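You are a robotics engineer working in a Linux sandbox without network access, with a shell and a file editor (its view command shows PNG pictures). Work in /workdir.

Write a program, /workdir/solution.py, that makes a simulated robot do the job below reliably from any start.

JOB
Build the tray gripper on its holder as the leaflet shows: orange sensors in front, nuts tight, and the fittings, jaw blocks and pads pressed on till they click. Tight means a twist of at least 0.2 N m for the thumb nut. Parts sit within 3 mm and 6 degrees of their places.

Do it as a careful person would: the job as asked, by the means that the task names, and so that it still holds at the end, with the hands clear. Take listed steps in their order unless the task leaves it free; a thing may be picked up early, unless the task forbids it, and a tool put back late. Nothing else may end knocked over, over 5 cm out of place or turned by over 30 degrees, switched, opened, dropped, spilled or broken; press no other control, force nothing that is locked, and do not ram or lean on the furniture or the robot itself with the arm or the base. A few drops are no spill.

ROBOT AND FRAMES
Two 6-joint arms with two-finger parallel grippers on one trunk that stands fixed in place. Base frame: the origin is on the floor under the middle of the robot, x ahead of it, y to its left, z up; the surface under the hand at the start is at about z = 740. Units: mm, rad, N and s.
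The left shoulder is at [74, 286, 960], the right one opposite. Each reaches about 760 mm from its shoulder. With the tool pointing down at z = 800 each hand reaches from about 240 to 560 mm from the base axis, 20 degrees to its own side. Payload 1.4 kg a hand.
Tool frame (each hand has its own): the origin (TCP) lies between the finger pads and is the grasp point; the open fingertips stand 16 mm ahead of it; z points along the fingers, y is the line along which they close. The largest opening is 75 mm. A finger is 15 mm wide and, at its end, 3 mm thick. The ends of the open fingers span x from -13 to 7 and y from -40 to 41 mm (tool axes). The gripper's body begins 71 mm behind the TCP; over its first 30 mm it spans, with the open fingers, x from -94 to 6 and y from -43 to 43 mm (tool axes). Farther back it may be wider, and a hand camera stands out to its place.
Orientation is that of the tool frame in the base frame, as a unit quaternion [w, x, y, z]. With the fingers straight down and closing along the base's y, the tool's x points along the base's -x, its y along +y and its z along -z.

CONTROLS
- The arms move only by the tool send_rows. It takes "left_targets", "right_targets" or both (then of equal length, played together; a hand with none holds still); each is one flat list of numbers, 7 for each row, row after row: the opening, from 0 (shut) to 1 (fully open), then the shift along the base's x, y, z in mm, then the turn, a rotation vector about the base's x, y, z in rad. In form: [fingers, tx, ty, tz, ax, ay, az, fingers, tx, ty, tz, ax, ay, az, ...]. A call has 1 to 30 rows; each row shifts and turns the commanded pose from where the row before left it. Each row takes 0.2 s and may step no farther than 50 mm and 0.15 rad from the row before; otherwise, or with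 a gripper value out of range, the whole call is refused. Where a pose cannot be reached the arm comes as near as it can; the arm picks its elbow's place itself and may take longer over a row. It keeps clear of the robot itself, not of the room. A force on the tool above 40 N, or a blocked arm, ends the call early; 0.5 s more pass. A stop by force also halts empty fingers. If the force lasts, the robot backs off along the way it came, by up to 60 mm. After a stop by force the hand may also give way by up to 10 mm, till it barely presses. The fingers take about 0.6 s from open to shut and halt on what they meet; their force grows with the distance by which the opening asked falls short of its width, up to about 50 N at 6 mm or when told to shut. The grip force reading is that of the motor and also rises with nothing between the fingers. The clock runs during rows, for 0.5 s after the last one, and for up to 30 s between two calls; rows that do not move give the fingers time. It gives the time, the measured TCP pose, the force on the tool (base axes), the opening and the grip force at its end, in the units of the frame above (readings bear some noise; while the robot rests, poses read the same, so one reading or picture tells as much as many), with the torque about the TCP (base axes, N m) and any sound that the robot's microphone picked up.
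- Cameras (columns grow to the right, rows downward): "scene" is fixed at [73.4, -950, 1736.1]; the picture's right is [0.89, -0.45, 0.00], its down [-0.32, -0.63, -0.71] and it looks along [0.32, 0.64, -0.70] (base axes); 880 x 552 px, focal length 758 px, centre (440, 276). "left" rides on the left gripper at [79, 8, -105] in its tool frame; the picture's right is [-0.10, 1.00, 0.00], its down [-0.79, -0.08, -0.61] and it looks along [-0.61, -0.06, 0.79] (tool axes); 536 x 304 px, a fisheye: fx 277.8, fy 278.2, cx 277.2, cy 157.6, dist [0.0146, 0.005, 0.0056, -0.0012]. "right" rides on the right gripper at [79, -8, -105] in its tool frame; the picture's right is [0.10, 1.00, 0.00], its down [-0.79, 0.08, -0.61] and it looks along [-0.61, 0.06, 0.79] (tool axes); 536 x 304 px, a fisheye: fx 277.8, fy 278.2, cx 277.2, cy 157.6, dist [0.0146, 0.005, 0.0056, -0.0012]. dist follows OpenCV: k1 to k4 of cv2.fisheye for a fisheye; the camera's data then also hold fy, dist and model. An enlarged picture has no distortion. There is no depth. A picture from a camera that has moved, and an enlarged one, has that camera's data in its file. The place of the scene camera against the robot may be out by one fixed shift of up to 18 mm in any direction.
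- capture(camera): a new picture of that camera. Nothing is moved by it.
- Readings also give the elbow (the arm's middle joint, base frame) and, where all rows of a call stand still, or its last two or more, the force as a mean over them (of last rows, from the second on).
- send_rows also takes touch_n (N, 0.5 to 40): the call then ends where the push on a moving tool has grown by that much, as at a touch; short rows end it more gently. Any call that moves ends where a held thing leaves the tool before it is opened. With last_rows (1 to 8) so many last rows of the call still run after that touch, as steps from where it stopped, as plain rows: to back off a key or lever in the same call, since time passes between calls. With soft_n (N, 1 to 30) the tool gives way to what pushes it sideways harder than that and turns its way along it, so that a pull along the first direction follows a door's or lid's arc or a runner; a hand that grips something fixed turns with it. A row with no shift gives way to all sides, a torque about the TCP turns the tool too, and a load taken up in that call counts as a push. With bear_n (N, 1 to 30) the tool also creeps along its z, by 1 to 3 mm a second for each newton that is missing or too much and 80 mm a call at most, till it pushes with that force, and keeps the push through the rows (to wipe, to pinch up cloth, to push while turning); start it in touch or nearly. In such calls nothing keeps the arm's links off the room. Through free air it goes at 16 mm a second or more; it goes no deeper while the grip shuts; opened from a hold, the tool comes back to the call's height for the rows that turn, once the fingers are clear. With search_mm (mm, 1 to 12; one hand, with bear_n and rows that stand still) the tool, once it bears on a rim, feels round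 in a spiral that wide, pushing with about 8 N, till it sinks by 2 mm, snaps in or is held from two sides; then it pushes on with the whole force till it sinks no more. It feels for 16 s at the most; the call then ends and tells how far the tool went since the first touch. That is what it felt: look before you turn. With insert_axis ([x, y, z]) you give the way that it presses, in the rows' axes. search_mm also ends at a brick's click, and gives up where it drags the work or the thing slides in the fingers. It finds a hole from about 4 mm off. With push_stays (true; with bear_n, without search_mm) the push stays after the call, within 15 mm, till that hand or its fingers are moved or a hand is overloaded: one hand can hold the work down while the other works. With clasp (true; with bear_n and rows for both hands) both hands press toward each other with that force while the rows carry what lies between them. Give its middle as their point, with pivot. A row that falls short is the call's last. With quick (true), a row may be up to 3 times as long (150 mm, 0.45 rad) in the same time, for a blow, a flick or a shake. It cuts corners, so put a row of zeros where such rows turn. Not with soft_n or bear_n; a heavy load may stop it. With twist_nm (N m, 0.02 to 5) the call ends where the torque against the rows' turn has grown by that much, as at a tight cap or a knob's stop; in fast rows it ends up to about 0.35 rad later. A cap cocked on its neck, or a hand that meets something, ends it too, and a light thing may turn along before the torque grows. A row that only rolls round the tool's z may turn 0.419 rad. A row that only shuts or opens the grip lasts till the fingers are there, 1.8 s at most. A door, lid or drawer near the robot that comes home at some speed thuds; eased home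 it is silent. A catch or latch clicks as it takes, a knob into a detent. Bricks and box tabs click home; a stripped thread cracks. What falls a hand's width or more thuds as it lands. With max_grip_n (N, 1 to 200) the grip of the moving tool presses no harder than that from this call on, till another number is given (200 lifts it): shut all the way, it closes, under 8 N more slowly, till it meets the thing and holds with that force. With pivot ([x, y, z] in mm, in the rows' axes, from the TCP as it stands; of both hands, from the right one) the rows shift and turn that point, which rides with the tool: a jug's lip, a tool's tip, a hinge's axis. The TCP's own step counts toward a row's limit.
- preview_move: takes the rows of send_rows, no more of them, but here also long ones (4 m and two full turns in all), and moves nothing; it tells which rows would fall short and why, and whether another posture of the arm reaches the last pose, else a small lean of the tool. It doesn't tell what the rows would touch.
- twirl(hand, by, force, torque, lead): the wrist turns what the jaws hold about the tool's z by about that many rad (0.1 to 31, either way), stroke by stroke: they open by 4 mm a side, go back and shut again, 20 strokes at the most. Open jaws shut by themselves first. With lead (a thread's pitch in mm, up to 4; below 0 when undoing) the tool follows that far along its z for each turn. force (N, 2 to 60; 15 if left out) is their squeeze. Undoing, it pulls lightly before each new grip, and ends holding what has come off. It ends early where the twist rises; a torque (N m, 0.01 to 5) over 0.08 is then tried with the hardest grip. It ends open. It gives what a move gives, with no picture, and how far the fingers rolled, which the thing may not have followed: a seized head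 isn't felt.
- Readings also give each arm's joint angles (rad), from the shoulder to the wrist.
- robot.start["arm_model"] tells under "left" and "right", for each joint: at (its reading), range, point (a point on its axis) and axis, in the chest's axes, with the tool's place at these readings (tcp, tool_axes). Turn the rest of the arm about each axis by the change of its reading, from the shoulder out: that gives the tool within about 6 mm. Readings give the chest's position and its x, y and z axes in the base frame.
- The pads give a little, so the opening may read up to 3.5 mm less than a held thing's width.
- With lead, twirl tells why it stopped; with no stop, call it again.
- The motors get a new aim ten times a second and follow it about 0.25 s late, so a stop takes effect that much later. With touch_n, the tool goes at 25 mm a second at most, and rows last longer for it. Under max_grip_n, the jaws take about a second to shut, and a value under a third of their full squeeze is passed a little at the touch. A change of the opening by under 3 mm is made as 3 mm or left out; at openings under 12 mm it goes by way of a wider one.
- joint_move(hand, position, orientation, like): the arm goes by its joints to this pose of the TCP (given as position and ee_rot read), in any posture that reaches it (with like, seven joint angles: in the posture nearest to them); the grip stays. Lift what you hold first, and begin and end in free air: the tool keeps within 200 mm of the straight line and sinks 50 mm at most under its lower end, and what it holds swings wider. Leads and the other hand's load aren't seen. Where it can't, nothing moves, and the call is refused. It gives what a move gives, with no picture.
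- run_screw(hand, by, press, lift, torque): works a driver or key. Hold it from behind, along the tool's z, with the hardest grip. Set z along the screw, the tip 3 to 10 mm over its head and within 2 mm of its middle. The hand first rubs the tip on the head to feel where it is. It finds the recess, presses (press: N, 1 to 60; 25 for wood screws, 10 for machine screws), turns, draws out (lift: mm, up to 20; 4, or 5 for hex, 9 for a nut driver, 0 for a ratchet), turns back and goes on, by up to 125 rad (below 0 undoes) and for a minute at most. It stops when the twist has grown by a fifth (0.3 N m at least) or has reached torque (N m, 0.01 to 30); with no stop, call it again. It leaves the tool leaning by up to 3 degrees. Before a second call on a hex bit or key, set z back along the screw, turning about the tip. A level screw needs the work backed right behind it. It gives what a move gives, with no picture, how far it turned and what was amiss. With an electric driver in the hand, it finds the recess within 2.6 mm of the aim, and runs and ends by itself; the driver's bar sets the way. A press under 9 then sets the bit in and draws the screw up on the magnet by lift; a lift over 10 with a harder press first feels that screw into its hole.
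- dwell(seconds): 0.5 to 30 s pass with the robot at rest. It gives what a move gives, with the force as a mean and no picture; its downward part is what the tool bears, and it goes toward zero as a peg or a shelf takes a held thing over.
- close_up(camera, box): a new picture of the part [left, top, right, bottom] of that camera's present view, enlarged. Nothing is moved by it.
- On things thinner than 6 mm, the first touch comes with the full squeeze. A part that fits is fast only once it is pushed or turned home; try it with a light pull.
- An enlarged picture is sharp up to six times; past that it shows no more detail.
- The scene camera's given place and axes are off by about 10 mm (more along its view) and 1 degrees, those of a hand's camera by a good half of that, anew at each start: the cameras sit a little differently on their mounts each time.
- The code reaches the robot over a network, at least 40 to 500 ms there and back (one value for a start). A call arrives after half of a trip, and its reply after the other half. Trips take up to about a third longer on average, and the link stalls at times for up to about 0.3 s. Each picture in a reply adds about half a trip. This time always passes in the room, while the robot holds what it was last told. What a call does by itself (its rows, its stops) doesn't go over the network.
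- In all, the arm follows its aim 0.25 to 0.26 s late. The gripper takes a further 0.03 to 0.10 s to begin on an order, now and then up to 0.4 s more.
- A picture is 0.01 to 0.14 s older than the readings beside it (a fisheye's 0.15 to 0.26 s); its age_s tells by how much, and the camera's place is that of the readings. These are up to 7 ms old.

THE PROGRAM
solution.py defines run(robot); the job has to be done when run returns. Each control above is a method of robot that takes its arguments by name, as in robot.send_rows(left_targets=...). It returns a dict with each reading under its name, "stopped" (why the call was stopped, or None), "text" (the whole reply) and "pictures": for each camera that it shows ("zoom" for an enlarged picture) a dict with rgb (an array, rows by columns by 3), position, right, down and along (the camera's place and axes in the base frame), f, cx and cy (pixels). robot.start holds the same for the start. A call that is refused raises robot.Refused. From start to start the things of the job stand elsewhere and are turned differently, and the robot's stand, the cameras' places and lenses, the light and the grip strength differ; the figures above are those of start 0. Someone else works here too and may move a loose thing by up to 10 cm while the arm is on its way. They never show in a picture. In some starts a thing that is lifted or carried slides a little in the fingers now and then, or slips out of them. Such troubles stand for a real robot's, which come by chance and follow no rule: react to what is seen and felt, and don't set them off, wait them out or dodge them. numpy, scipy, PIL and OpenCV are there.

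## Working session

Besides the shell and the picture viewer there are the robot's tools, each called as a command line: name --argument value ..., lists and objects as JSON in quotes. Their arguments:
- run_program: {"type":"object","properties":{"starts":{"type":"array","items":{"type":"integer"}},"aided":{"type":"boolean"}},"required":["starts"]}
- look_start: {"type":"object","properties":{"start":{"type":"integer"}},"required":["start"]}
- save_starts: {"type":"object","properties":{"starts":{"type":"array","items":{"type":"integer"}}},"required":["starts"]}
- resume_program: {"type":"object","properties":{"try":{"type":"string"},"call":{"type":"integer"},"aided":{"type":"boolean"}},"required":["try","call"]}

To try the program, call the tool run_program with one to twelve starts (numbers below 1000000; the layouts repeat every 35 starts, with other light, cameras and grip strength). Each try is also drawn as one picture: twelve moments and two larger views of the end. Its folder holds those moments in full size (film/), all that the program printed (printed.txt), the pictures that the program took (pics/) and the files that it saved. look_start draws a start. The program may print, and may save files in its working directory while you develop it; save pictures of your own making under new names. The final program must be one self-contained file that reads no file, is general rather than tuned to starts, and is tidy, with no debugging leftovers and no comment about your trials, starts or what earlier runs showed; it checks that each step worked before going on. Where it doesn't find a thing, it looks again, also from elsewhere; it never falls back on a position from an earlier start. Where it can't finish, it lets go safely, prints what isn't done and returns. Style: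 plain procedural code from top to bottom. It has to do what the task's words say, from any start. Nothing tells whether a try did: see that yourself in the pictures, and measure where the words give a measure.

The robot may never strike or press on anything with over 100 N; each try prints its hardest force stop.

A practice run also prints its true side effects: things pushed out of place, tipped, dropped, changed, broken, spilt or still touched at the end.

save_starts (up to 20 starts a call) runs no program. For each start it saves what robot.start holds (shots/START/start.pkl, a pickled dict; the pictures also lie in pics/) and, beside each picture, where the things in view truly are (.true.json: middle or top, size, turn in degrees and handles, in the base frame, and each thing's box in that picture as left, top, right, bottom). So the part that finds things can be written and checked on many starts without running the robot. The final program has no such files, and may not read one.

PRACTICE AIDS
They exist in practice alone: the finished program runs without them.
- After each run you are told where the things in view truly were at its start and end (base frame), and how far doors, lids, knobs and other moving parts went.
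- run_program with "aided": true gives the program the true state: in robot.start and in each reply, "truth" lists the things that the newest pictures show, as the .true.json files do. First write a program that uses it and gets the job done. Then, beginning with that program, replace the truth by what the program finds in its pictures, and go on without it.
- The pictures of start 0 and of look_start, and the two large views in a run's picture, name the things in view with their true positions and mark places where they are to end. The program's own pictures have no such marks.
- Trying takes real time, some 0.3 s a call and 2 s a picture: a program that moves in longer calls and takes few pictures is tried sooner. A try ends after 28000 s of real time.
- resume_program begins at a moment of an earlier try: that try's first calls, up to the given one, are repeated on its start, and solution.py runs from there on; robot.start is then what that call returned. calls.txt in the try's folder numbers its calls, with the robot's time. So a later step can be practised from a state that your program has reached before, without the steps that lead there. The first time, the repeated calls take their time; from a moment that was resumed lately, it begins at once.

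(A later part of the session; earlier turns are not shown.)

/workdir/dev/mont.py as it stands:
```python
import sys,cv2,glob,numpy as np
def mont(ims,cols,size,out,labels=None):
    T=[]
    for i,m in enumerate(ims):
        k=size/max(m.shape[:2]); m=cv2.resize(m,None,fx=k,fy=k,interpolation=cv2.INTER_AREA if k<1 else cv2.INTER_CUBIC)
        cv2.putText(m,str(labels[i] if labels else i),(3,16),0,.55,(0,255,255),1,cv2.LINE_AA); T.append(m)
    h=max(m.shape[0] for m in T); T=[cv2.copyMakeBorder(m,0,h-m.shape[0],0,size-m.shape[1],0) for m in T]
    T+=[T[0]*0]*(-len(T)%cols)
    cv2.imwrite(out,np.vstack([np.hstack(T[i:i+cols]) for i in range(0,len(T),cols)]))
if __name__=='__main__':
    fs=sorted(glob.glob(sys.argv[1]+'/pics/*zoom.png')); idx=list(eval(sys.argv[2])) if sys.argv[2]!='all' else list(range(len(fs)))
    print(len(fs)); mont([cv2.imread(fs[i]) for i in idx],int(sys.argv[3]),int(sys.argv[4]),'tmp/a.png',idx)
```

```bash
cd /workdir; cat src/80_work.py src/90_run.py
```

```text
# ---------------------------------------------------------------------------------- taking and leaving parts

def still_there(pic, thing):
    """Takes in a close look at a part that is about to be gripped; looks for it anew if it is not as thought."""
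    doubts = [play(thing, (4, 4, 1), 4)] if thing["on"] is None else [play(thing, 1, 1.5)]
    if observe(pic, thing, doubts + [play(thing, 3, 10)] * (thing["last"] is not None), edges=.5 if thing["on"] else .62 - world["lenience"]):
        return True
    thing["misses"] += 1
    if thing["on"] is None or thing["misses"] > 2:
        before = pose(thing)
        forget(thing)
        recognise(pic, [thing["kind"]])
        if not thing["known"]:
            find_fallen(pic, thing, [before])
    return False


def hold(arm, thing, leg):
    """Takes in that the fingers have shut on a part, which centres it and squares it to their faces."""
    attach(thing, arm, leg["spin"])
    A = adjoint(leg["grip"])
    loosen(thing, A @ spread(np.zeros(3), (.25, 2, .25), (2.5, .6, 2.5)) @ A.T)
    B = adjoint(inverse(leg["grip"]))
    correct_relation(thing, arm, inverse(leg["grip"]), B.T @ np.diag([0, .15 ** -2, 0, (.3 * DEG) ** -2, 0, (.3 * DEG) ** -2]) @ B)
    arm.update(holds=thing, width=leg["width"], slack=min(leg["slack"], 1))
    loosen(thing, play(thing, 8 * abs(leg["skew"]) * np.r_[1, 1, 0], (0, 0, abs(leg["skew"]) / 2 / DEG)))


def back_off(arm):
    glide(arm, pose(arm) @ shift(-BACK_OFF * Z), rest=2)


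def take(thing, leg):
    """Grips a part as planned and lifts it free. Tells whether the hand holds it."""
    arm, opening = leg["arm"], opening_for(leg["width"], leg["skew"])
    planned = pose(thing) @ leg["spin"] @ leg["grip"]
    if not travel(arm, planned @ shift(-BACK_OFF * Z), opening):
        return False
    pic = look_at(arm, np.vstack([corners_of(thing), pose(arm)[:3, 3]]), [thing])
    if not still_there(pic, thing) or thing["on"] is None and turn_over(pic, thing):
        return False
    tool = pose(thing) @ leg["spin"] @ leg["grip"]
    if length(tool[:3, 3] - planned[:3, 3]) > 2.5:
        if not np.isfinite(tool_costs(arm["name"], tool[None], opening, way_out_of(thing), bodies(but=[thing]), leg["slack"] + .5)[0]):
            return False
        glide(arm, tool @ shift(-.8 * BACK_OFF * Z))
    if (glide(arm, tool @ shift(-2 * Z), 10)["stopped"]
            or not still_there(look_at(arm, np.vstack([corners_of(thing), pose(arm)[:3, 3]]), [thing]), thing)):
        back_off(arm)
        return False
    creep(arm, pose(thing) @ leg["spin"] @ leg["grip"], .8)
    if corners_of(thing)[:, 2].max() < TABLE + 6:
        push(arm, -5 * Z, 3, 1.5)
    way_out = way_out_of(thing)
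    set_jaws(arm, 0)
    if not -4.5 < arm["gap"] - leg["width"] < 1.5 + 25 * abs(leg["skew"]):
        set_jaws(arm, opening)
        back_off(arm)
        return False
    hold(arm, thing, leg)
    glide(arm, shift(way_out) @ pose(arm), 10, rest=0)
    return arm["holds"] is thing and check_load(arm, pose(arm)[:3, 3], arm)


def let_go(arm, on=None):
    """Opens the fingers, and backs off the part that they held."""
    thing, arm["holds"] = arm["holds"], None
    attach(thing, on)
    set_jaws(arm, opening_for(arm["width"]))
    back_off(arm)


def tool_for(arm, T):
    """The tool frames that bring the held part to T."""
    return T @ inverse(relation(arm["holds"], arm)[0])


def leaving_costs(arm, places, way_out):
    """What it costs to leave the held part, as it now sits in the fingers, at these frames."""
    return tool_costs(arm["name"], tool_for(arm, places), opening_for(arm["width"]), way_out, bodies(but=[arm["holds"]]), arm["slack"] + 1)


def slips(arm):
    """The covariances of a short slide of the held part between the fingers, and of a long one downward."""
    A, down = adjoint(inverse(relation(arm["holds"], arm)[0])), np.r_[pose(arm)[2, :3] * [1, 0, 1], 0, 0, 0]
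    short = spread(np.zeros(3), (2.5, .1, 2.5), (.3, 6, .3))
    return [A @ covariance @ A.T for covariance in (short, 2 * short + 100 * np.outer(down, down))]


def check_load(arm, points, viewer, trusted=False):
    """Lets an arm's camera look at the held part and at these points near it. Tells whether the part showed."""
    thing, eye = arm["holds"], pose(viewer["camera"])[:3, 3]
    if thing is None or viewer is not arm and hidden(eye, corners_of(thing), bodies([thing]) + [(hand_shape(arm["gap"]), pose(arm))]).mean() > .8:
        return False
    pic = look_at(viewer, np.vstack([corners_of(thing), corners_of(thing) - 10 * Z, points]), least=70 if viewer is arm else 45)
    loosen(thing, slips(arm)[0] / 150)
    return observe(pic, thing, [] if trusted else slips(arm))


def set_down(arm, target):
    """Sets the held part down on the table at that frame. Tells whether it did."""
    thing = arm["holds"]
    if not (travel(arm, tool_for(arm, shift(30 * Z) @ target)) or arm["holds"] and travel(arm, tool_for(arm, shift(20 * Z) @ target))):
        return False
    check_load(arm, target[:3, 3], arm)
    if arm["holds"] is None or not np.isfinite(leaving_costs(arm, target[None], 20 * Z)[0]):
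        return False
    glide(arm, tool_for(arm, shift(4 * Z) @ target), 10, rest=0)
    if arm["holds"]:
        push(arm, -9 * Z, 4, 2.5)
    if arm["holds"] is None:
        return False
    let_go(arm)
    put(thing, None, resting(thing["kind"], target, *middle(thing)[:2]), np.eye(6))
    put(thing, None, pose(thing), play(thing, (2, 2, .3), (.3, .3, 2)))
    return True


def put_away(arm):
    """Sets the held part down wherever it can; if need be in any attitude, and from a little above. Tells whether the hand is empty."""
    thing = arm["holds"]
    kind, spots = thing["kind"], free_spots(thing)
    ways = LAYOVERS[kind] + [(rest, 12) for rest in KINDS[kind]["rests"]]
    ways += [(about(Y, tilt * DEG) @ relation(thing, arm)[0], 20) for tilt in (175, 155)]
    places = np.array([resting(kind, about(Z, yaw * DEG) @ rest, *spot) for rest, _ in ways for spot in spots for yaw in range(0, 360, 30)])
    spins = spins_of(kind)[::2 if KINDS[kind]["sides"] > 2 else 1]
    prices = np.repeat([price for _, price in ways], len(places) // len(ways) * len(spins)) + 0.
    places = (places[:, None] @ spins).reshape(-1, 4, 4)
    for height in (0, 0, 0, 6, 6, 14):
        costs = leaving_costs(arm, shift(height * Z) @ places, 30 * Z) + prices
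        best = costs.argmin()
        if np.isfinite(costs[best]) and set_down(arm, shift(height * Z) @ places[best]) or arm["holds"] is None:
            break
        prices += 4 * (length(places[:, :2, 3] - places[best, :2, 3]) < 60)
    return arm["holds"] is None


# ---------------------------------------------------------------------------------- putting parts in

def mouth_of(step):
    """Points round the place at which a part enters its seat."""
    return apply(seat_of(step), np.array([[-12, -12, 0], [12, 12, 0]]) + KINDS[step["kind"]]["travel"] * Z)


def height_over(step, thing):
    """How far a part still has to go into its seat."""
    return (inverse(seat_of(step)) @ pose(thing))[2, 3]


def clicked(step):
    return step["kind"] in CLICKING and world["clicks"] > step["clicks"]


def bring(arm, step):
    """Takes the held part to its seat and looks at both from two sides. Gives the spin that it is to go in with, or None."""
    spins = spins_of(step["kind"], True)
    for _ in range(2):
        if arm["holds"] is None:
            return None
        turned = angle_between(pose(arm["holds"]), seat_of(step) @ spins)
        costs = leaving_costs(arm, seat_of(step) @ spins, way_to(step)) + .3 * turned
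        if not np.isfinite(costs.min()):
            return None
        place = seat_of(step) @ spins[costs.argmin()]
        beyond = next((b for b in (26, 19) if np.isfinite(leaving_costs(arm, place[None], way_to(step, b))[0])), 12)
        if not travel(arm, tool_for(arm, shift(way_to(step, beyond)) @ place)):
            return None
        seen = check_load(arm, mouth_of(step), arm)
        if ((check_load(arm, mouth_of(step), other_arm(arm), seen) or seen)
                and np.isfinite(leaving_costs(arm, (seat_of(step) @ spins[costs.argmin()])[None], way_to(step))[0])):
            return spins[costs.argmin()]
    return None


def aim(arm, step, spin):
    """Sets the held part close before the mouth of its seat, and takes its bearings there."""
    thing, depth = arm["holds"], KINDS[step["kind"]]["travel"]
    if height_over(step, thing) < depth + 14 or miss(arm, tool_for(arm, seat_of(step) @ shift(height_over(step, thing) * Z) @ spin))[0] > 4:
        glide(arm, tool_for(arm, shift(way_to(step, 10)) @ seat_of(step) @ spin))
    if arm["holds"]:
        glide(arm, tool_for(arm, shift(way_to(step, 3.5)) @ seat_of(step) @ spin))
        check_load(arm, mouth_of(step), arm)


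def push_in(arm, step, force):
    """Pushes the held part along its seat's axis. Gives how far it still has to go."""
    thing = arm["holds"]
    if thing is None:
        return np.inf
    push(arm, -seat_of(step)[:3, 2] * (height_over(step, thing) + 4 + 1.2 * force), force, 3 if force < 10 else 4.5)
    shake(arm, 0, force / 20)
    return height_over(step, thing)


def lean_in(arm, step, force, ahead=0., wiggle=0.):
    """Presses the held part along its seat's axis. Gives how far it still has to go."""
    if arm["holds"]:
        lean(arm, -force * seat_of(step)[:3, 2], pose(arm["holds"])[:3, 3], ahead, wiggle)
    return height_over(step, arm["holds"]) if arm["holds"] else np.inf


def find_mouth(arm, step, spin):
    """Tries the held part at the mouth of its seat and then round it. Tells whether it went in."""
    depth = KINDS[step["kind"]]["travel"]
    for aside in [0 * X, 0 * X, *(1.7 * about(Z, np.r_[0, 2, 4, 1, 3, 5] * np.pi / 3)[:, :3, 0])]:
        if arm["holds"] and height_over(step, arm["holds"]) < depth + .5:
            glide(arm, shift(way_to(step, 3 - height_over(step, arm["holds"]))) @ pose(arm), rest=0)
        if arm["holds"] is None:
            return False
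        creep(arm, tool_for(arm, seat_of(step) @ shift(aside + (depth + 2) * Z) @ spin), .6, relation(arm["holds"], arm)[0][:3, 3])
        if lean_in(arm, step, 6, 4, 4) < depth - 3.2:
            return True
    return False


def slide_in(arm, step):
    """Slides the held part into its seat as far as it goes lightly, and eases it where it sticks. Tells whether it got there."""
    deep_enough, stalls = KINDS[step["kind"]].get("resists", 0) + 1.8, 0
    height = push_in(arm, step, 6)
    while arm["holds"] and height > deep_enough and stalls < 3 and not clicked(step):
        if stalls == 1:
            send(arm, rest=2, bear_n=9, search_mm=8, insert_axis=(-seat_of(step)[:3, 2]).tolist())
        else:
            lean_in(arm, step, 10 + 2 * stalls, wiggle=3)
        before, height = height, push_in(arm, step, 6)
        stalls += height > before - 2
    return arm["holds"] is not None and (height <= deep_enough or clicked(step))


def look_at_seat(arm, thing, step, views=0):
    """Looks at a part that is on its seat; if need be also with the other camera, and from more places. Tells whether it showed."""
    doubts = [spread(np.zeros(3), (.8, .8, high), 3) for high in (4, KINDS[step["kind"]]["travel"] / 2)]
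    doubts, been = [without_spin(step["kind"], doubt) for doubt in doubts], [pose(arm["camera"])[:3, 3]]
    for i in range(2 + views):
        viewer = (arm, other_arm(arm))[i] if i < 2 else go_and_see(corners_of(thing), been, [thing])
        if viewer and observe(look_at(viewer, corners_of(thing), [thing], 70 if i == 0 else 45), thing, doubts[:1 + (i > 1)]):
            return True
    return False


def find_on_seat(arm, thing, step, spin=np.eye(4)):
    """Looks how a part that was let go sits on its seat, and forgets its place if it is not there. Tells whether it is."""
    depth = np.clip(height_over(step, thing), 0, KINDS[step["kind"]].get("thread", 0))
    sigma = spread(np.zeros(3), (.25, .25, .5), KINDS[step["kind"]].get("play", (1, 1, .6)))
    put(thing, step["on"], step["seat"] @ shift(depth * Z) @ spin, without_spin(step["kind"], sigma))
    if not (look_at_seat(arm, thing, step, 3) or clicked(step)):
        forget(thing)
    elif step["kind"] != "nut":
        attach(thing, step["on"], inverse(spin))
    return thing["known"]


def nut_strokes(thing, step):
    """The best arm to turn a nut with, and the tool's frames in the seat's from the start to the end of a stroke."""
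    grips, costs = grips_of("nut"), station_costs(thing, seat_of(step), 8 * Z, True)
    totals = np.cumsum([np.roll(costs, k, axis=-1) for k in range(14)], axis=0)
    counts = np.arange(14)[:, None, None, None]
    costs = totals / (counts + 1) + grips["costs"][:, None] + 50 / (counts + 1e-3)
    count, hand, grip, first = np.unravel_index(costs[2:].argmin(), costs[2:].shape)
    if not np.isfinite(costs[2:].min()):
        return None, None
    angles = (first - np.linspace(0, count + 2, 2 * count + 5)) * 15 * DEG
    return world[HANDS[hand]], about(Z, angles) @ grips["frames"][grip]


def nut_readings(arm, step, tools, height):
    return [reading_for(arm, seat_of(step) @ shift(height * Z) @ T) for T in tools]


def run_down(arm, step, tools, height, press):
    """Turns a nut down by quick strokes, by up to two turns and not all the way."""
    gain = (len(tools) - 1) * 7.5 / 360 * PITCH
    tools = tools[np.linspace(0, len(tools) - 1, (len(tools) + 1) // 3 + 1).round().astype(int)]
    for _ in range(int(np.clip(height - .4, gain, 2.2 * PITCH) / gain + 1e-6)):
        turning = [arm["read"]] + nut_readings(arm, step, tools[1:], height - press)
        height -= gain
        send(arm, turning + turning[-1:] * 2 + nut_readings(arm, step, tools[-2::-1], height), shut=range(len(turning) + 1), quick=True)


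def twist_home(arm, step, tools, height):
    """Turns a nut on by slow strokes. Tells whether it resisted twice in a row."""
    opening, stops = arm["opening"] * 75, 0
    for _ in range(int(100 / len(tools)) + 2):
        set_jaws(arm, 0)
        stopped = send(arm, nut_readings(arm, step, tools[1::1], height), twist_nm=.3 + .1 * (stops > 0))["stopped"]
        stops = stops + 1 if stopped and "torque" in stopped else 0
        set_jaws(arm, opening)
        here = np.argmin([miss(arm, seat_of(step) @ T)[1] for T in tools])
        height = max(height - here * 7.5 / 360 * PITCH, 0)
        send(arm, nut_readings(arm, step, [*tools[here:0:-2], tools[0]], height), quick=True)
        if stops == 2:
            return True
    return False


def tighten(thing, step):
    """Screws down a nut that is on its stud. Tells whether it is tight."""
    arm, tools = nut_strokes(thing, step)
    if arm is None or not travel(arm, seat_of(step) @ shift(height_over(step, thing) * Z) @ tools[0] @ shift(-BACK_OFF * Z), 39):
        return False
    before, tight = np.inf, False
    for _ in range(10):
        loosen(thing, spread(np.zeros(3), (.1, .1, 1), (.2, .2, 15)))
        if not look_at_seat(arm, thing, step):
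            break
        height = height_over(step, thing)
        if tight and height < .7:
            back_off(arm)
            return True
        creep(arm, seat_of(step) @ shift(height * Z) @ tools[0], 1.5)
        if height > 1:
            run_down(arm, step, tools, height, 2 * (height > 4 and not .3 < before - height < 4))
        tight, before = height <= 1 and twist_home(arm, step, tools, height), height
    back_off(arm)
    return False


def press_on_top(thing, step, forces):
    """Presses on a part that is on its seat with the shut fingertips, ever harder till it clicks."""
    axis, top = seat_of(step)[:3, 2], SHAPES[step["kind"]]["high"][2]
    tools = np.array([shift((top + 4) * Z) @ about(Z, yaw * DEG) @ about(Y, (180 - tilt) * DEG) @ shift(-16 * Z - 5 * np.sign(tilt) * X)
                      for yaw in range(0, 360, 15) for tilt in range(-54, 64, 9)])
    costs = np.array([tool_costs(hand, pose(thing) @ tools, 0., 12 * axis, bodies(but=[thing]), 1) + 6 * (1 + tools[:, 2, 2]) for hand in HANDS])
    hand, best = np.unravel_index(costs.argmin(), costs.shape)
    arm = world[HANDS[hand]]
    if not np.isfinite(costs.min()) or not travel(arm, shift(12 * axis) @ pose(thing) @ tools[best], 0):
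        return
    observe(look_at(arm, corners_of(thing), [thing]), thing)
    creep(arm, pose(thing) @ tools[best], 1.)
    push(arm, -(height_over(step, thing) + 12) * axis, 5)
    for force in forces:
        if not clicked(step):
            lean(arm, -force * axis, apply(pose(thing), top * Z))
    glide(arm, shift(25 * axis) @ pose(thing) @ tools[best], rest=2)
    find_on_seat(arm, thing, step)


def install(arm, step):
    """Puts the held part into its seat and lets go. Tells whether it is there."""
    thing, tip, step["clicks"] = arm["holds"], relation(arm["holds"], arm)[0][:3, 3], world["clicks"]
    for _ in range(3):
        spin = bring(arm, step) if arm["holds"] else None
        if spin is None:
            break
        aim(arm, step, spin)
        find_mouth(arm, step, spin)
        if slide_in(arm, step):
            for force in PRESSES if step["kind"] in CLICKING else ():
                if not clicked(step):
                    lean_in(arm, step, force)
            if arm["holds"]:
                let_go(arm, step["on"])
                return find_on_seat(arm, thing, step, spin)
        if arm["holds"]:
            glide(arm, shift(way_to(step, 14 - height_over(step, thing))) @ pose(arm), 8)
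    if arm["holds"] or length(apply(pose(arm), tip) - mouth_of(step).mean(0)) > 20 + KINDS[step["kind"]]["travel"]:
        return False
    set_jaws(arm, opening_for(arm["width"]))
    back_off(arm)
    put(thing, step["on"], step["seat"] @ shift(KINDS[step["kind"]].get("thread", 0) * Z), np.eye(6))
    return find_on_seat(arm, thing, step)


def make_fast(thing, step):
    """Tightens a nut, or presses on a part that is not yet home. Tells whether all is well with the part."""
    if step["kind"] == "nut":
        return tighten(thing, step) or thing["known"] and tighten(thing, step)
    for tries in range(3):
        if clicked(step) if step["kind"] in CLICKING else thing["known"] and height_over(step, thing) < 2.1:
            return True
        if tries < 2 and thing["known"] and height_over(step, thing) < KINDS[step["kind"]]["travel"] - 2:
            press_on_top(thing, step, PRESSES[1:] if step["kind"] in CLICKING else PRESSES[:1])
    return False


# ---------------------------------------------------------------------------------- the job

def begin(robot):
    """Sets up the estimate from the first readings and pictures."""
    world.clear()
    world.update(robot=robot, x=np.zeros(0), P=np.zeros((0, 0)), random=np.random.default_rng(0), pictures=0, clicks=0, grips={},
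                 lenience=0., green=np.zeros(len(TABLE_GRID)),
                 unseen=np.where((np.abs(TABLE_GRID[:, 1]) < 520) & (TABLE_GRID[:, 0] < 740), 1, .1))
    for hand in HANDS:
        world[hand] = {"kind": "hand", "name": hand, "at": new_errors(ARM_MEAN, np.diag(ARM_SIGMA ** 2)), "holds": None,
                       "lag": np.zeros(6), "green": np.array([-.25, -.16, 4.6]), "opening": 1., "parked": False}
    note(robot.start)
    for hand in HANDS:
        arm, data = world[hand], robot.start["pictures"][hand]
        arm.update(camera=new_thing("camera"), lens=lens_of(data))
        put(arm["camera"], arm, inverse(arm["read"]) @ camera_frame(data), spread(np.zeros(3), 5, .6))
    world["things"] = [new_thing(kind) for kind in FIXTURES + tuple(step[0] for step in STEPS)]
    world["steps"] = [{"kind": kind, "place": place, "under": under, "part": None} for kind, place, under in STEPS]
    for hand in HANDS:
        pic = read_picture(world[hand], robot.start["pictures"][hand])
        observe_fingers(pic)
        take_bearings(pic)
        recognise(pic, FIXTURES)
        note_table(pic)


def fit_part(step):
    """Brings a part to its seat, and tries again in other ways after a mishap. Tells whether it sits there."""
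    kind, grips = step["kind"], grips_of(step["kind"])
    shunned, doubted, world["lenience"] = np.zeros((2, len(grips["frames"]))), False, 0.
    for _ in range(14):
        seek([kind], 12)
        choice = next_leg(step, shunned)
        if choice is None and doubted:
            return False
        if choice is None:
            doubted = True
            for thing in [t for t in things(kind) if not t["done"] and t["on"] is None]:
                forget(thing)
                seek([kind], 4)
            continue
        thing, leg = choice
        arm = leg["arm"]
        worked = take(thing, leg) and (install(arm, step) if leg["final"] else set_down(arm, leg["target"]))
        if worked and leg["final"] and make_fast(thing, step):
            step["part"], thing["done"] = thing, True
            return True
        if arm["holds"] and not put_away(arm):
            return False
        if not worked:
            world["lenience"] = min(world["lenience"] + .015, .1)
            shunned[HANDS.index(arm["name"])] += 1.5 * (grips["frames"][:, :3, 2] @ leg["grip"][:3, 2] > .97)
    return False


def build():
    """Goes through the leaflet's steps for as long as they succeed."""
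    survey()
    for step in world["steps"]:
        if step["part"] is None:
            below = [s for s in world["steps"] if s["kind"] == step["under"]]
            under = min(below, key=lambda s: length(s["place"][:3, 3] - step["place"][:3, 3]), default=None)
            step["on"] = under["part"] if under else things("holder")[0]
            step["seat"] = inverse(under["place"]) @ step["place"] if under else step["place"]
            if not fit_part(step):
                break


def finish():
    """Puts down whatever is still held, takes the hands clear and says what is not done."""
    for arm in (world[hand] for hand in HANDS):
        if arm["holds"]:
            put_away(arm)
        if not arm["parked"] and not travel(arm, None):
            back_off(arm)
    undone = [step["kind"] for step in world["steps"] if step["part"] is None]
    print("Not in place: " + ", ".join(undone) if undone else "The tray gripper is built.")


def run(robot):
    begin(robot)
    build()
    finish()
```

```bash
cd /workdir; ls runs | tr '\n' ' '; echo; ls runs/020_start2 | head -20; cat dev/sm.py; for d in runs/01[4-9]* runs/020*; do n=$(grep -c '< take True' $d/log.txt); echo "$d takes $n: $(awk '/> fit_part/{k=$NF} /> take/{t++} /left the tool/{printf "%s#%d ", k, t}' $d/log.txt)"; done
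```

```text
002_start0 003_start0 004_start0 005_start0 005_start5 006_start12 006_start15 006_start3 007_start0 007_start9 008_start0 009_start0 010_start0 011_start0 012_start0 013_start0 014_start0 015_start0 016_start0 017_start1 017_start2 018_start10 018_start11 018_start3 018_start4 018_start5 018_start6 018_start7 018_start8 018_start9 019_start2 019_start3 020_start4 020_start5 020_start6 020_start9 021_start0 021_start1 021_start7 021_start8 
# one line per step: python3 dev/sm.py RUN... 
import sys,glob,re
for run in sys.argv[1:]:
  for d in sorted(glob.glob('/workdir/runs/'+run+'*')):
    print('==',d.split('/')[-1]);out='';t0=0;pic=0;bad=False;kind=''
    for l in open(d+'/log.txt'):
        w=l.split()
        if len(w)<4 or not w[1].startswith('c'):
            if 'Error' in l: out+=' !!'+l.strip()
            continue
        if w[2]=='PIC': pic=w[3]
        if 'heard' in l and w[2].startswith('send'): out+=' <'+re.search(r"'heard': '([^']*)",l).group(1)+'>'
        if 'heard' in l and w[2]=='TEXT' and 'heard: snap' not in l: out+=' <T '+l.split('heard')[1][:25].strip()+'>'
        if 'search_mm' in l: out+=' FEEL'
        if w[2].startswith('send') and re.search(r'row \d+:|stopped',l) and 'TOUCH' not in l and 'search_mm' not in l and 'twist_nm' not in l: out+=' STOP('+w[1]+' '+l.split('gap')[1][10:70].strip()+')'
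        if w[2]=='>':
            if w[3]=='fit_part': kind=w[4];t0=float(w[0]);out=f'{w[4]} {w[1]} p{pic}:'
            if w[3] in('forget','put_away','press_on_top','go_and_see'): out+=' '+w[3].upper()+('('+w[4]+' '+w[1]+')' if w[3]=='forget' else '')
        if w[2]=='<':
            f,r=w[3],w[4] if len(w)>4 else ''
            if f=='next_leg': out+=' NONE' if r=='None' else ' ['+re.sub(r'.*cost(\S+) (\w)\w* w\S+ sl(\S+) sk(\S+) (\S+) (final)?.*',lambda m:f"{m[2]} {m[5]}{' sl'+m[3] if m[3]!='0' else ''}{' sk'+m[4] if m[4]!='0' else ''}{'' if m[6] else ' LAY'}",l.strip())+']'
            elif f=='lean_in': out+=' L'+r[:4]
            elif f=='push_in': out+=' p'+r[:4]
            elif f=='find_on_seat': out+=' @'+re.sub(r'\s+',' ',l.split(r,1)[1].strip()).replace('[ ','[').replace(' yaw',' y').replace(' tilt',' t')+('' if r=='True' else ' NOTSEEN')
            elif f=='settle' and kind: out+=' FOUND'
            elif f=='survey': print('survey',w[0],'p',pic,out);out=''
            elif f=='fit_part': print(out,'' if r=='True' else 'FAILED',f'{float(w[0])-t0:.0f}s');out=''
            elif r in('False','None') and f not in('forget','settle','press_on_top','fit_part'): out+=f' !{f}({w[1]})'
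        if w[2]=='missing': print(out,l.split(None,2)[2].strip(),w[0]+'s')
runs/014_start0 takes 2: 
runs/015_start0 takes 7: 
runs/016_start0 takes 0: 
runs/017_start1 takes 14: 
runs/017_start2 takes 0: 
runs/018_start10 takes 0: 
runs/018_start11 takes 0: 
runs/018_start3 takes 0: 
runs/018_start4 takes 0: 
runs/018_start5 takes 0: 
runs/018_start6 takes 0: 
runs/018_start7 takes 0: 
runs/018_start8 takes 0: 
runs/018_start9 takes 0: 
runs/019_start2 takes 21: 
runs/019_start3 takes 24: adapter#3 nut#7 pad#24 
runs/020_start4 takes 15: jaw#13 
runs/020_start5 takes 4: adapter#3 adapter#4 adapter#5 
runs/020_start6 takes 6: head#4 nut#7 
runs/020_start9 takes 21: ls: cannot access 'runs/020_start2': No such file or directory
```

```bash
cd /workdir; for d in runs/019_start3 runs/020_start4 runs/020_start5 runs/020_start6; do echo $d; grep -n "left the tool" $d/log.txt | grep -v TEXT | cut -d: -f1 | while read n; do head -$n $d/log.txt | grep -E "send_|fit_part" | tail -4 | cut -c1-210 | sed 's/  */ /g'; echo; done; done | cut -c1-200
```

```text
runs/019_start3
 173.8 c99 send_ l n2 o62 [ 0. 0.7 -3.3] -> t125.8 [345.8, 407.6, 755.6] F [0.1, 0.4, -0.3] T [-0.01, -0.05, 0.01] gap 62.1 0.0 
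 174.7 c100 send_ l n2 o62 [-0.5 1.1 -0.2] -> t126.8 [344.4, 408.4, 754.0] F [0.7, 0.9, -0.4] T [0.02, 0.0, 0.02] gap 62.1 0.1 
 176.4 c101 send_ l n1 o0 [0. 0. 0.] -> t128.2 [344.9, 408.8, 754.0] F [0.4, -0.3, 0.3] T [-0.06, -0.03, 0.02] gap 51.3 59.0 
 177.8 c102 send_ l n3 o0 [ 0.3 0.1 29.8] -> t129.8 [345.0, 408.6, 783.6] F [-0.3, 0.1, 0.1] T [-0.05, -0.05, -0.05] gap 0.0 29.5 row 3: the held thing left the tool [reset] 

 464.3 c214 send_ l n2 o35 [-0.7 -0.3 -2.3] -> t328.1 [256.6, 158.9, 760.6] F [-0.3, -0.2, -0.3] T [0.01, -0.02, -0.02] gap 34.8 0.1 
 465.6 c215 send_ l n1 o0 [0. 0. 0.] -> t329.5 [256.9, 158.3, 760.9] F [0.2, 1.3, 0.6] T [0.01, -0.01, 0.02] gap 24.0 59.1 
 467.6 c216 send_ l n3 o0 [ 0.2 -0.2 29.8] -> t330.6 [256.4, 158.2, 789.9] F [0.7, 0.0, -1.1] T [0.04, -0.03, 0.03] gap 24.0 59.1 
 471.1 c218 send_ l n8 o0 [175.5 -64.2 92.1] -> t332.4 [389.8, 105.4, 856.1] F [-1.5, 0.6, -0.4] T [0.01, -0.03, 0.01] gap 0.0 45.5 row 5: the held thing left the tool [reset] 

1795.2 c748 send_ r n2 o26 [ 0.7 -0.1 -1.9] -> t1125.8 [618.6, -331.3, 766.3] F [-2.6, -0.2, -0.1] T [-0.02, 0.02, -0.02] gap 26.1 0.0 
1796.5 c749 send_ r n1 o0 [0. 0. 0.] -> t1126.8 [617.9, -330.4, 765.2] F [2.1, -0.4, 0.9] T [-0.01, 0.06, 0.0] gap 15.0 59.4 
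1798.4 c750 send_ r n3 o0 [-0.2 0. 30. ] -> t1128.0 [618.1, -329.7, 793.9] F [3.4, 0.4, 0.1] T [-0.02, 0.0, 0.01] gap 15.0 58.8 
1811.5 c752 send_ r n27 o0 [-331.4 411.7 1.5] -> t1134.4 [284.9, 82.1, 797.2] F [-0.5, -0.5, -0.3] T [0.02, 0.01, -0.01] gap 0.0 44.4 row 27: the held thing left the tool [reset] 

runs/020_start4
1053.6 c424 send_ l n2 o34 [ 0.6 -0.5 0.9] -> t739.3 [317.8, 354.2, 767.3] F [-0.2, -0.2, 0.1] T [0.03, 0.0, 0.03] gap 34.2 0.0 
1054.6 c425 send_ l n1 o0 [0. 0. 0.] -> t740.3 [319.1, 354.2, 767.3] F [-1.0, 0.6, -0.2] T [-0.05, -0.03, 0.02] gap 23.7 54.0 
1056.9 c426 send_ l n3 o0 [ 0.2 0.1 29.7] -> t741.7 [316.8, 354.2, 795.3] F [0.6, -0.2, -3.3] T [-0.02, 0.0, 0.01] gap 23.9 53.9 
1062.4 c428 send_ l n20 o0 [ 111.6 -474.3 93.5] -> t744.9 [445.5, 225.4, 902.0] F [-1.7, -0.3, -1.2] T [-0.02, -0.02, -0.02] gap 0.0 39.0 row 10: the held thing left the tool [reset] {'heard': 'thud'}

runs/020_start5
 165.6 c83 send_ l n2 o62 [ 1.3 0.5 -2.3] -> t117.2 [424.9, 448.7, 759.7] F [-0.1, -0.5, 0.3] T [0.04, -0.02, 0.01] gap 62.6 0.0 
 167.0 c84 send_ l n1 o0 [0. 0. 0.] -> t119.0 [425.4, 448.7, 759.1] F [1.6, 0.0, 1.7] T [-0.08, -0.01, 0.0] gap 51.1 50.2 
 168.2 c85 send_ l n3 o0 [-0.1 -0. 29.7] -> t120.4 [423.6, 447.9, 786.6] F [0.2, -0.5, -2.0] T [-0.01, -0.01, 0.0] gap 51.1 49.9 
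 172.7 c87 send_ l n21 o0 [ 108.9 -339.6 97.2] -> t123.6 [517.2, 335.5, 855.8] F [0.9, 0.3, -0.4] T [-0.02, 0.03, 0.01] gap 0.0 26.6 row 10: the held thing left the tool [reset] 

 188.3 c96 send_ l n2 o62 [-1. 0.4 0.7] -> t134.2 [484.0, 353.6, 754.5] F [0.3, -0.3, -0.7] T [-0.05, 0.0, -0.04] gap 61.9 0.0 
 190.6 c97 send_ l n1 o0 [0. 0. 0.] -> t136.2 [483.8, 354.1, 754.8] F [0.1, 0.0, 0.5] T [-0.06, -0.01, 0.02] gap 51.1 50.4 
 192.5 c98 send_ l n3 o0 [-0.1 -0. 29.6] -> t137.5 [480.8, 353.2, 780.9] F [0.1, -0.1, -2.1] T [-0.02, 0.02, -0.04] gap 51.1 50.4 
 196.5 c100 send_ l n18 o0 [-190.4 -423.4 3.7] -> t139.7 [420.9, 320.3, 823.7] F [-0.2, -0.1, 0.2] T [-0.02, 0.01, 0.0] gap 0.0 25.7 row 4: the held thing left the tool [reset] 

 210.8 c109 send_ l n2 o62 [-0.8 -1.2 0.2] -> t150.7 [435.9, 345.3, 758.1] F [1.1, 1.0, -0.1] T [0.02, 0.0, -0.04] gap 61.9 0.0 
 212.2 c110 send_ l n1 o0 [0. 0. 0.] -> t152.3 [436.0, 345.5, 758.0] F [-1.2, -0.3, 0.3] T [-0.01, -0.05, 0.0] gap 51.1 49.9 
 213.5 c111 send_ l n3 o0 [-0.1 -0. 29.6] -> t153.6 [434.6, 343.9, 787.5] F [-0.6, 0.5, -1.8] T [0.0, 0.01, 0.05] gap 51.1 49.9 
 217.0 c113 send_ l n17 o0 [ 97.3 -236. 94.7] -> t155.8 [480.5, 270.1, 855.6] F [0.9, -1.0, -0.1] T [0.0, 0.01, 0.02] gap 0.0 27.1 row 5: the held thing left the tool [reset] 

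runs/020_start6
 236.1 c120 send_ l n2 o62 [ 0.7 -0.8 0.3] -> t171.8 [354.4, 423.3, 758.9] F [0.2, 0.9, 0.3] T [0.0, 0.02, -0.02] gap 62.1 0.1 
 237.3 c121 send_ l n1 o0 [0. 0. 0.] -> t172.9 [354.1, 423.3, 758.8] F [0.4, 0.2, 0.6] T [-0.02, -0.12, -0.01] gap 51.8 53.2 
 239.1 c122 send_ l n3 o0 [ 0.1 0.1 29.8] -> t174.1 [353.2, 422.4, 784.9] F [0.4, 0.4, -6.3] T [0.03, 0.03, 0.0] gap 51.8 53.4 
 243.5 c124 send_ l n14 o0 [ 129. -321.4 97.9] -> t176.1 [395.7, 401.5, 841.9] F [0.4, 0.4, 0.1] T [0.04, 0.02, -0.02] gap 0.0 40.5 row 4: the held thing left the tool [reset] 

 479.2 c211 send_ l n2 o35 [ 0.7 0.2 -3.6] -> t350.0 [326.8, 104.4, 761.3] F [1.0, -0.3, 0.3] T [0.0, -0.02, -0.02] gap 34.9 0.1 
 480.0 c212 send_ l n2 o35 [0.6 0.2 0.3] -> t351.0 [327.3, 104.6, 761.6] F [-1.4, 0.1, 0.1] T [0.02, -0.02, 0.03] gap 34.9 0.1 
 481.0 c213 send_ l n1 o0 [0. 0. 0.] -> t352.1 [327.8, 104.5, 761.4] F [-0.7, 0.1, 2.7] T [0.03, -0.04, 0.03] gap 23.0 53.6 
 482.5 c214 send_ l n3 o0 [ 0. -0. 29.9] -> t353.5 [327.1, 104.8, 789.7] F [0.3, -1.2, -0.5] T [0.02, -0.05, 0.02] gap 0.0 40.8 row 3: the held thing left the tool [reset] 
```

```bash
cd /workdir; cat dev/td.py dev/tp.py dev/off.py dev/ed.py; python3 -c "import mujoco" 2>&1 | tail -1; python3 -c "import numba" 2>&1 | tail -1; which gcc cc g++ clang; ls dev/surv surv 2>/dev/null
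```

```text
# offline test of planning after a drop: python3 td.py "[surveyed starts]" seed [kinds]
import sys
from tp import *
FALLS={'head':tipped(0,90,-90,180),'adapter':tipped(0),'jaw':rolled(0,90,180),'pad':rolled(0,90,180),'nut':tipped(0,180,180,90),'buffer':tipped(90,75,180),
 'sensor':tipped(92,76),'fitting':tipped(90,75,180),'pin':tipped(90,80,180),'plate':rolled(90),'dowel':tipped(90)}
def fall(t,goal,rnd):
    k=t['kind'];m=middle(t);d=(goal-m)*[1,1,0]
    for _ in range(300):
        rest=FALLS[k][rnd.integers(len(FALLS[k]))]
        p=m+unit(d)*min(rnd.exponential(170)+10,length(d))+rnd.normal(size=3)*25;U=resting(k,about(Z,rnd.uniform(0,6.3))@rest,*p[:2])
        pts=apply(U,np.vstack([SHAPES[k]['edges'][:,:3],SHAPES[k]['patches'][:,:3]]))
        room=min(distance_to(b,apply(inverse(F),pts)).min() for b,F in bodies([t]))
        if p[0]>pose(things('holder')[0])[0,3]-215 and room>.3: put(t,None,U,np.eye(6)*1e-6);return room
def go(s,seed,kinds):
    layout(s,0);t0=time.time();H=things('holder')[0];out=[];legs=0;rnd=np.random.default_rng(seed*100+s)
    for kind,seat,_ in STEPS:
        step={'kind':kind,'on':H,'seat':seat};goal=seat_of(step);rest=[t for t in things(kind) if not t['done']];t=rest[0]
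        if kinds and kind not in kinds: put(t,H,seat,np.eye(6)*1e-6);t['done']=True;continue
        room=fall(t,goal[:3,3],rnd);txt=f" {middle(t)[:2].round()} tilt{np.degrees(np.arccos(np.clip(pose(t)[2,2],-1,1))):.0f} room{room:.0f}";odd=False
        for o in rest[1:]: o['done']=True
        if 'save' in sys.argv: pickle.dump(({k:v for k,v in world.items() if k!='grips'},step),open(f'/tmp/td_{s}_{seed}_{kind}{len(rest)}.pkl','wb'))
        for n in range(5):
            t1=time.time();c=next_leg(step,0)
            if c is None: txt+=' NONE';odd=True;break
            t,p=c;legs+=1;arm=p['arm'];A=pose(t)@p['spin']@p['grip'];B=p['target']@p['grip']
            txt+=f" {arm['name'][0]}[{p['cost']:.0f} w{p['width']:.0f} {tdesc(A)}>{tdesc(B)}"+(f" sl{p['slack']} sk{p['skew']/DEG:.0f}" if p['slack'] else '')+']';odd|=p['slack']>1 or n>2
            T=p['target']
            if not p['final']:
                tilt=np.degrees(np.arccos(np.clip(T[2,2],-1,1)))
                if 95<tilt<120:
                    c0=apply(T,SHAPES[kind]['middle']);T=resting(kind,frame(turn(unit(np.cross(T[:3,2],Z))*(tilt-90)*DEG))@T,*c0[:2])
            put(t,None,T,np.eye(6)*1e-6)
            if p['final']: break
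        for o in rest[1:]: o['done']=False
        put(t,H,seat,np.eye(6)*1e-6);t['done']=True
        if odd or 'all' in sys.argv: out.append(kind+txt)
    print(s,seed,pose(H)[:2,3].round(),f'{time.time()-t0:.0f}s legs {legs}:','\n      '.join(['']+out),flush=True)
if __name__=='__main__':
    for s in eval(sys.argv[1]): go(s,int(sys.argv[2]),[a for a in sys.argv[3:] if a in KINDS])
# offline test of the planner: python3 tp.py "[surveyed starts]" seed [path] ; seed>0 moves loose things at random
import sys
from off import *
def layout(s,seed):
    w=pickle.load(open(f'/workdir/surv/{s}.pkl','rb'));world.clear();world.update(w,grips={},odds=np.ones(len(TABLE_GRID)));rnd=np.random.default_rng(seed*100+s);world.update(lenience=0.,green=1.*(TABLE_GRID[:,0]>pose(things('holder')[0])[0,3]-225))
    for t in world['things']:
        if t['kind'] in FIXTURES or t['on'] is not None or (seed==0 and t['known']): continue
        k=t['kind'];T=pose(t) if t['known'] else pose(things(k)[0]);m=apply(T,SHAPES[k]['middle'])
        for _ in range(200):
            a=rnd.uniform(0,6.3);p=m+rnd.uniform(30,100)*np.r_[np.cos(a),np.sin(a),0];U=resting(k,about(Z,rnd.uniform(0,6.3))@T,*p[:2])
            pts=apply(U,np.vstack([SHAPES[k]['edges'][:,:3],SHAPES[k]['patches'][:,:3]]))
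            if 230<p[0]<700 and min(length((p-BASE[h])[:2]) for h in HANDS)<660 and min(distance_to(b,apply(inverse(F),pts)).min() for b,F in bodies([t]))>20: put(t,None,U,np.eye(6)*1e-6);break
    for h in HANDS: world[h]['read']=skeleton(h,PARKED[h])[0]
def tdesc(T): return f"t{np.degrees(np.arccos(np.clip(-T[2,2],-1,1)))*(1 if T[2,0]<=0.01 else -1):.0f}s{np.degrees(np.arcsin(np.clip(abs(T[2,1]),0,1))):.0f}"
def go(s,seed):
    layout(s,seed);t0=time.time();H=things('holder')[0];out=[];legs=0
    for kind,seat,_ in STEPS:
        step={'kind':kind,'on':H,'seat':seat};goal=seat_of(step);txt='';odd=False
        for n in range(5):
            t1=time.time();c=next_leg(step,0)
            if c is None: t=[t for t in things(kind) if not t['done']][0];txt+=f' NONE {desc(pose(t))}';odd=True;break
            t,p=c;legs+=1;arm=p['arm'];A=pose(t)@p['spin']@p['grip'];B=p['target']@p['grip']
            txt+=f" {arm['name'][0]}[{p['cost']:.0f} w{p['width']:.0f} {tdesc(A)}>{tdesc(B)}"+(f" sl{p['slack']} sk{p['skew']/DEG:.0f} {time.time()-t1:.0f}s" if p['slack'] else '')+']';odd|=p['slack']>0 or n>1
            if 'path' in sys.argv:
                t1=time.time()
                if find_path(arm,A@shift(-BACK_OFF*Z),opening_for(p['width'],p['skew'])) is None: txt+='NOPATH1';odd=True
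                arm['read']=reading_for(arm,shift(way_out_of(t))@A);put(t,arm,inverse(p['grip']),np.eye(6)*1e-6);arm['holds']=t
                if find_path(arm,shift(way_to(step) if p['final'] else 30*Z)@B,p['width']) is None: txt+='NOPATH2';odd=True
                arm['holds']=None;arm['read']=reading_for(arm,B@shift(-BACK_OFF*Z));put(t,None,p['target'],np.eye(6)*1e-6)
                if find_path(arm,pose(arm)*0+skeleton(arm['name'],PARKED[arm['name']])[0],opening_for(p['width'])) is None: txt+='NOPATH3';odd=True
                arm['read']=skeleton(arm['name'],PARKED[arm['name']])[0]
                if time.time()-t1>6: txt+=f'slow{time.time()-t1:.0f}';odd=True
            put(t,None,p['target'],np.eye(6)*1e-6)
            if p['final']: break
        put(t,H,seat,np.eye(6)*1e-6);t['done']=True
        if odd or 'all' in sys.argv: out.append(kind+txt)
    print(s,seed,pose(H)[:2,3].round(),f'{time.time()-t0:.0f}s legs {legs}:',' | '.join(out),flush=True)
if __name__=='__main__':
    for s in eval(sys.argv[1]): go(s,int(sys.argv[2]))
# offline: load the state saved at a picture.  from off import *; pic,rgb=load('007_start0',14)
import sys,glob,pickle,os,time
sys.path.insert(0,'/workdir/dev')
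import sol
from sol import *
from mont import mont
np.set_printoptions(precision=2,suppress=True,linewidth=200)
def desc(T): return f"{T[:3,3].round(1)} yaw{np.arctan2(T[1,0],T[0,0])/DEG:.1f} tilt{np.arccos(np.clip(T[2,2],-1,1))/DEG:.1f}"
def load(run,n):
    run=glob.glob('/workdir/runs/'+run+'*')[0]
    w,h,data,png=pickle.load(open(run+'/st/%03d.pkl'%n,'rb'));world.clear();world.update(w,grips={});data['rgb']=cv2.imdecode(png,1);world['truth']=data.get('truth');world.setdefault('lenience',0.);world.setdefault('unseen',np.ones(len(TABLE_GRID)));[(t.setdefault('last',None),t.setdefault('misses',0)) for t in world['things']];world.setdefault('green',np.ones(len(TABLE_GRID)))
    return read_picture(world[h],data),data['rgb']
def overlay(pic,rgb,k=1,extra=(),only=None,gain=1.25):
    im=cv2.resize(cv2.convertScaleAbs(np.asarray(rgb)[...,::-1].copy(),alpha=gain),None,fx=k,fy=k,interpolation=cv2.INTER_CUBIC)
    L=[(pic['hand'] if t['kind']=='hand' else SHAPES[t['kind']],relation(t,pic['arm']['camera'])[0],bodies(but=[t]),(0,0,255) if t.get('seen')==world['pictures'] else (0,255,255)) for t in (things()+[pic['arm']] if only is None else only)]
    for body,C,bl,col in L+[(b,C,[],(255,0,255)) for b,C in extra]:
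        p,d,_=in_view(pic,body,C,bl)
        for a in project(pic,apply(C,p)): cv2.circle(im,tuple(int(v) for v in ((a+.5)*k-.5)*16),14+4*k,col,-1,cv2.LINE_AA,4)
    return im
def fd(f): return None if not f else f"n{f['count']} e{f['edges']:.2f} c{f['colours']:.2f} s{f['surprise']:.1f} "+(f"pin{f['pinned']} m{f['merit']:.2f}" if 'merit' in f else '')
def show(ims,cols,size,labels=None): mont(ims,cols,size,'/workdir/tmp/a.png',labels)
def topview(mark=None,tools=(),c=None,r=260,k=1.2):
    c=(middle(mark) if c is None else c)[:2];n=int(2*r*k);im=np.full((n,n,3),(120,150,110),np.uint8);px=lambda p:np.c_[(c[1]-p[:,1]+r)*k,(c[0]-p[:,0]+r)*k].astype(np.int32)
    S=[(apply(pose(t),s),t is mark) for t in things() for s in SHAPES[t['kind']]['solids']]
    for p,m in sorted(S,key=lambda s:s[0][:,2].max()):
        h=cv2.convexHull(px(p));v=int(min(255,60+(p[:,2].max()-TABLE)*1.6));cv2.fillConvexPoly(im,h,(0,0,255) if m else (v,v,v));cv2.polylines(im,[h],True,(0,0,0))
    for T,g in tools:
        for s in hand_shape(g)['solids']: cv2.polylines(im,[cv2.convexHull(px(apply(T,s)))],True,(255,0,0))
    for h in HANDS: cv2.circle(im,tuple(int(v) for v in px(BASE[h][None])[0]),int(490*k),(0,255,255))
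    return im
def sub(f,a,b):
    f='/workdir/src/'+f if '/' not in f else f
    s=open(f).read();assert s.count(a)==1,(f,s.count(a),a);open(f,'w').write(s.replace(a,b))
def func(f,name,new):
    "replace a top-level function"
    import re
    f='/workdir/src/'+f if '/' not in f else f
    s=open(f).read();m=re.search(r'^def '+name+r'\(.*?(?=^\S|\Z)',s,re.S|re.M);assert m,name
    m=re.search(r'^def '+name+r'\([^\n]*\n(?:(?:[ \t][^\n]*)?\n)*',s,re.M)
    open(f,'w').write(s[:m.start()]+(new.strip('\n')+'\n\n\n' if new.strip() else '')+s[m.end():])
ModuleNotFoundError: No module named 'numba'
surv:
10.pkl
11.pkl
3.pkl
4.pkl
5.pkl
6.pkl
7.pkl
8.pkl
9.pklwhich: no gcc in (/usr/local/sbin:/usr/local/bin:/usr/sbin:/usr/bin:/sbin:/bin)
which: no cc in (/usr/local/sbin:/usr/local/bin:/usr/sbin:/usr/bin:/sbin:/bin)
which: no g++ in (/usr/local/sbin:/usr/local/bin:/usr/sbin:/usr/bin:/sbin:/bin)
which: no clang in (/usr/local/sbin:/usr/local/bin:/usr/sbin:/usr/bin:/sbin:/bin)
```

```bash
cd /tmp; python3 -c "import mujoco; print(mujoco.__version__)"
```

```text
3.10.0
```

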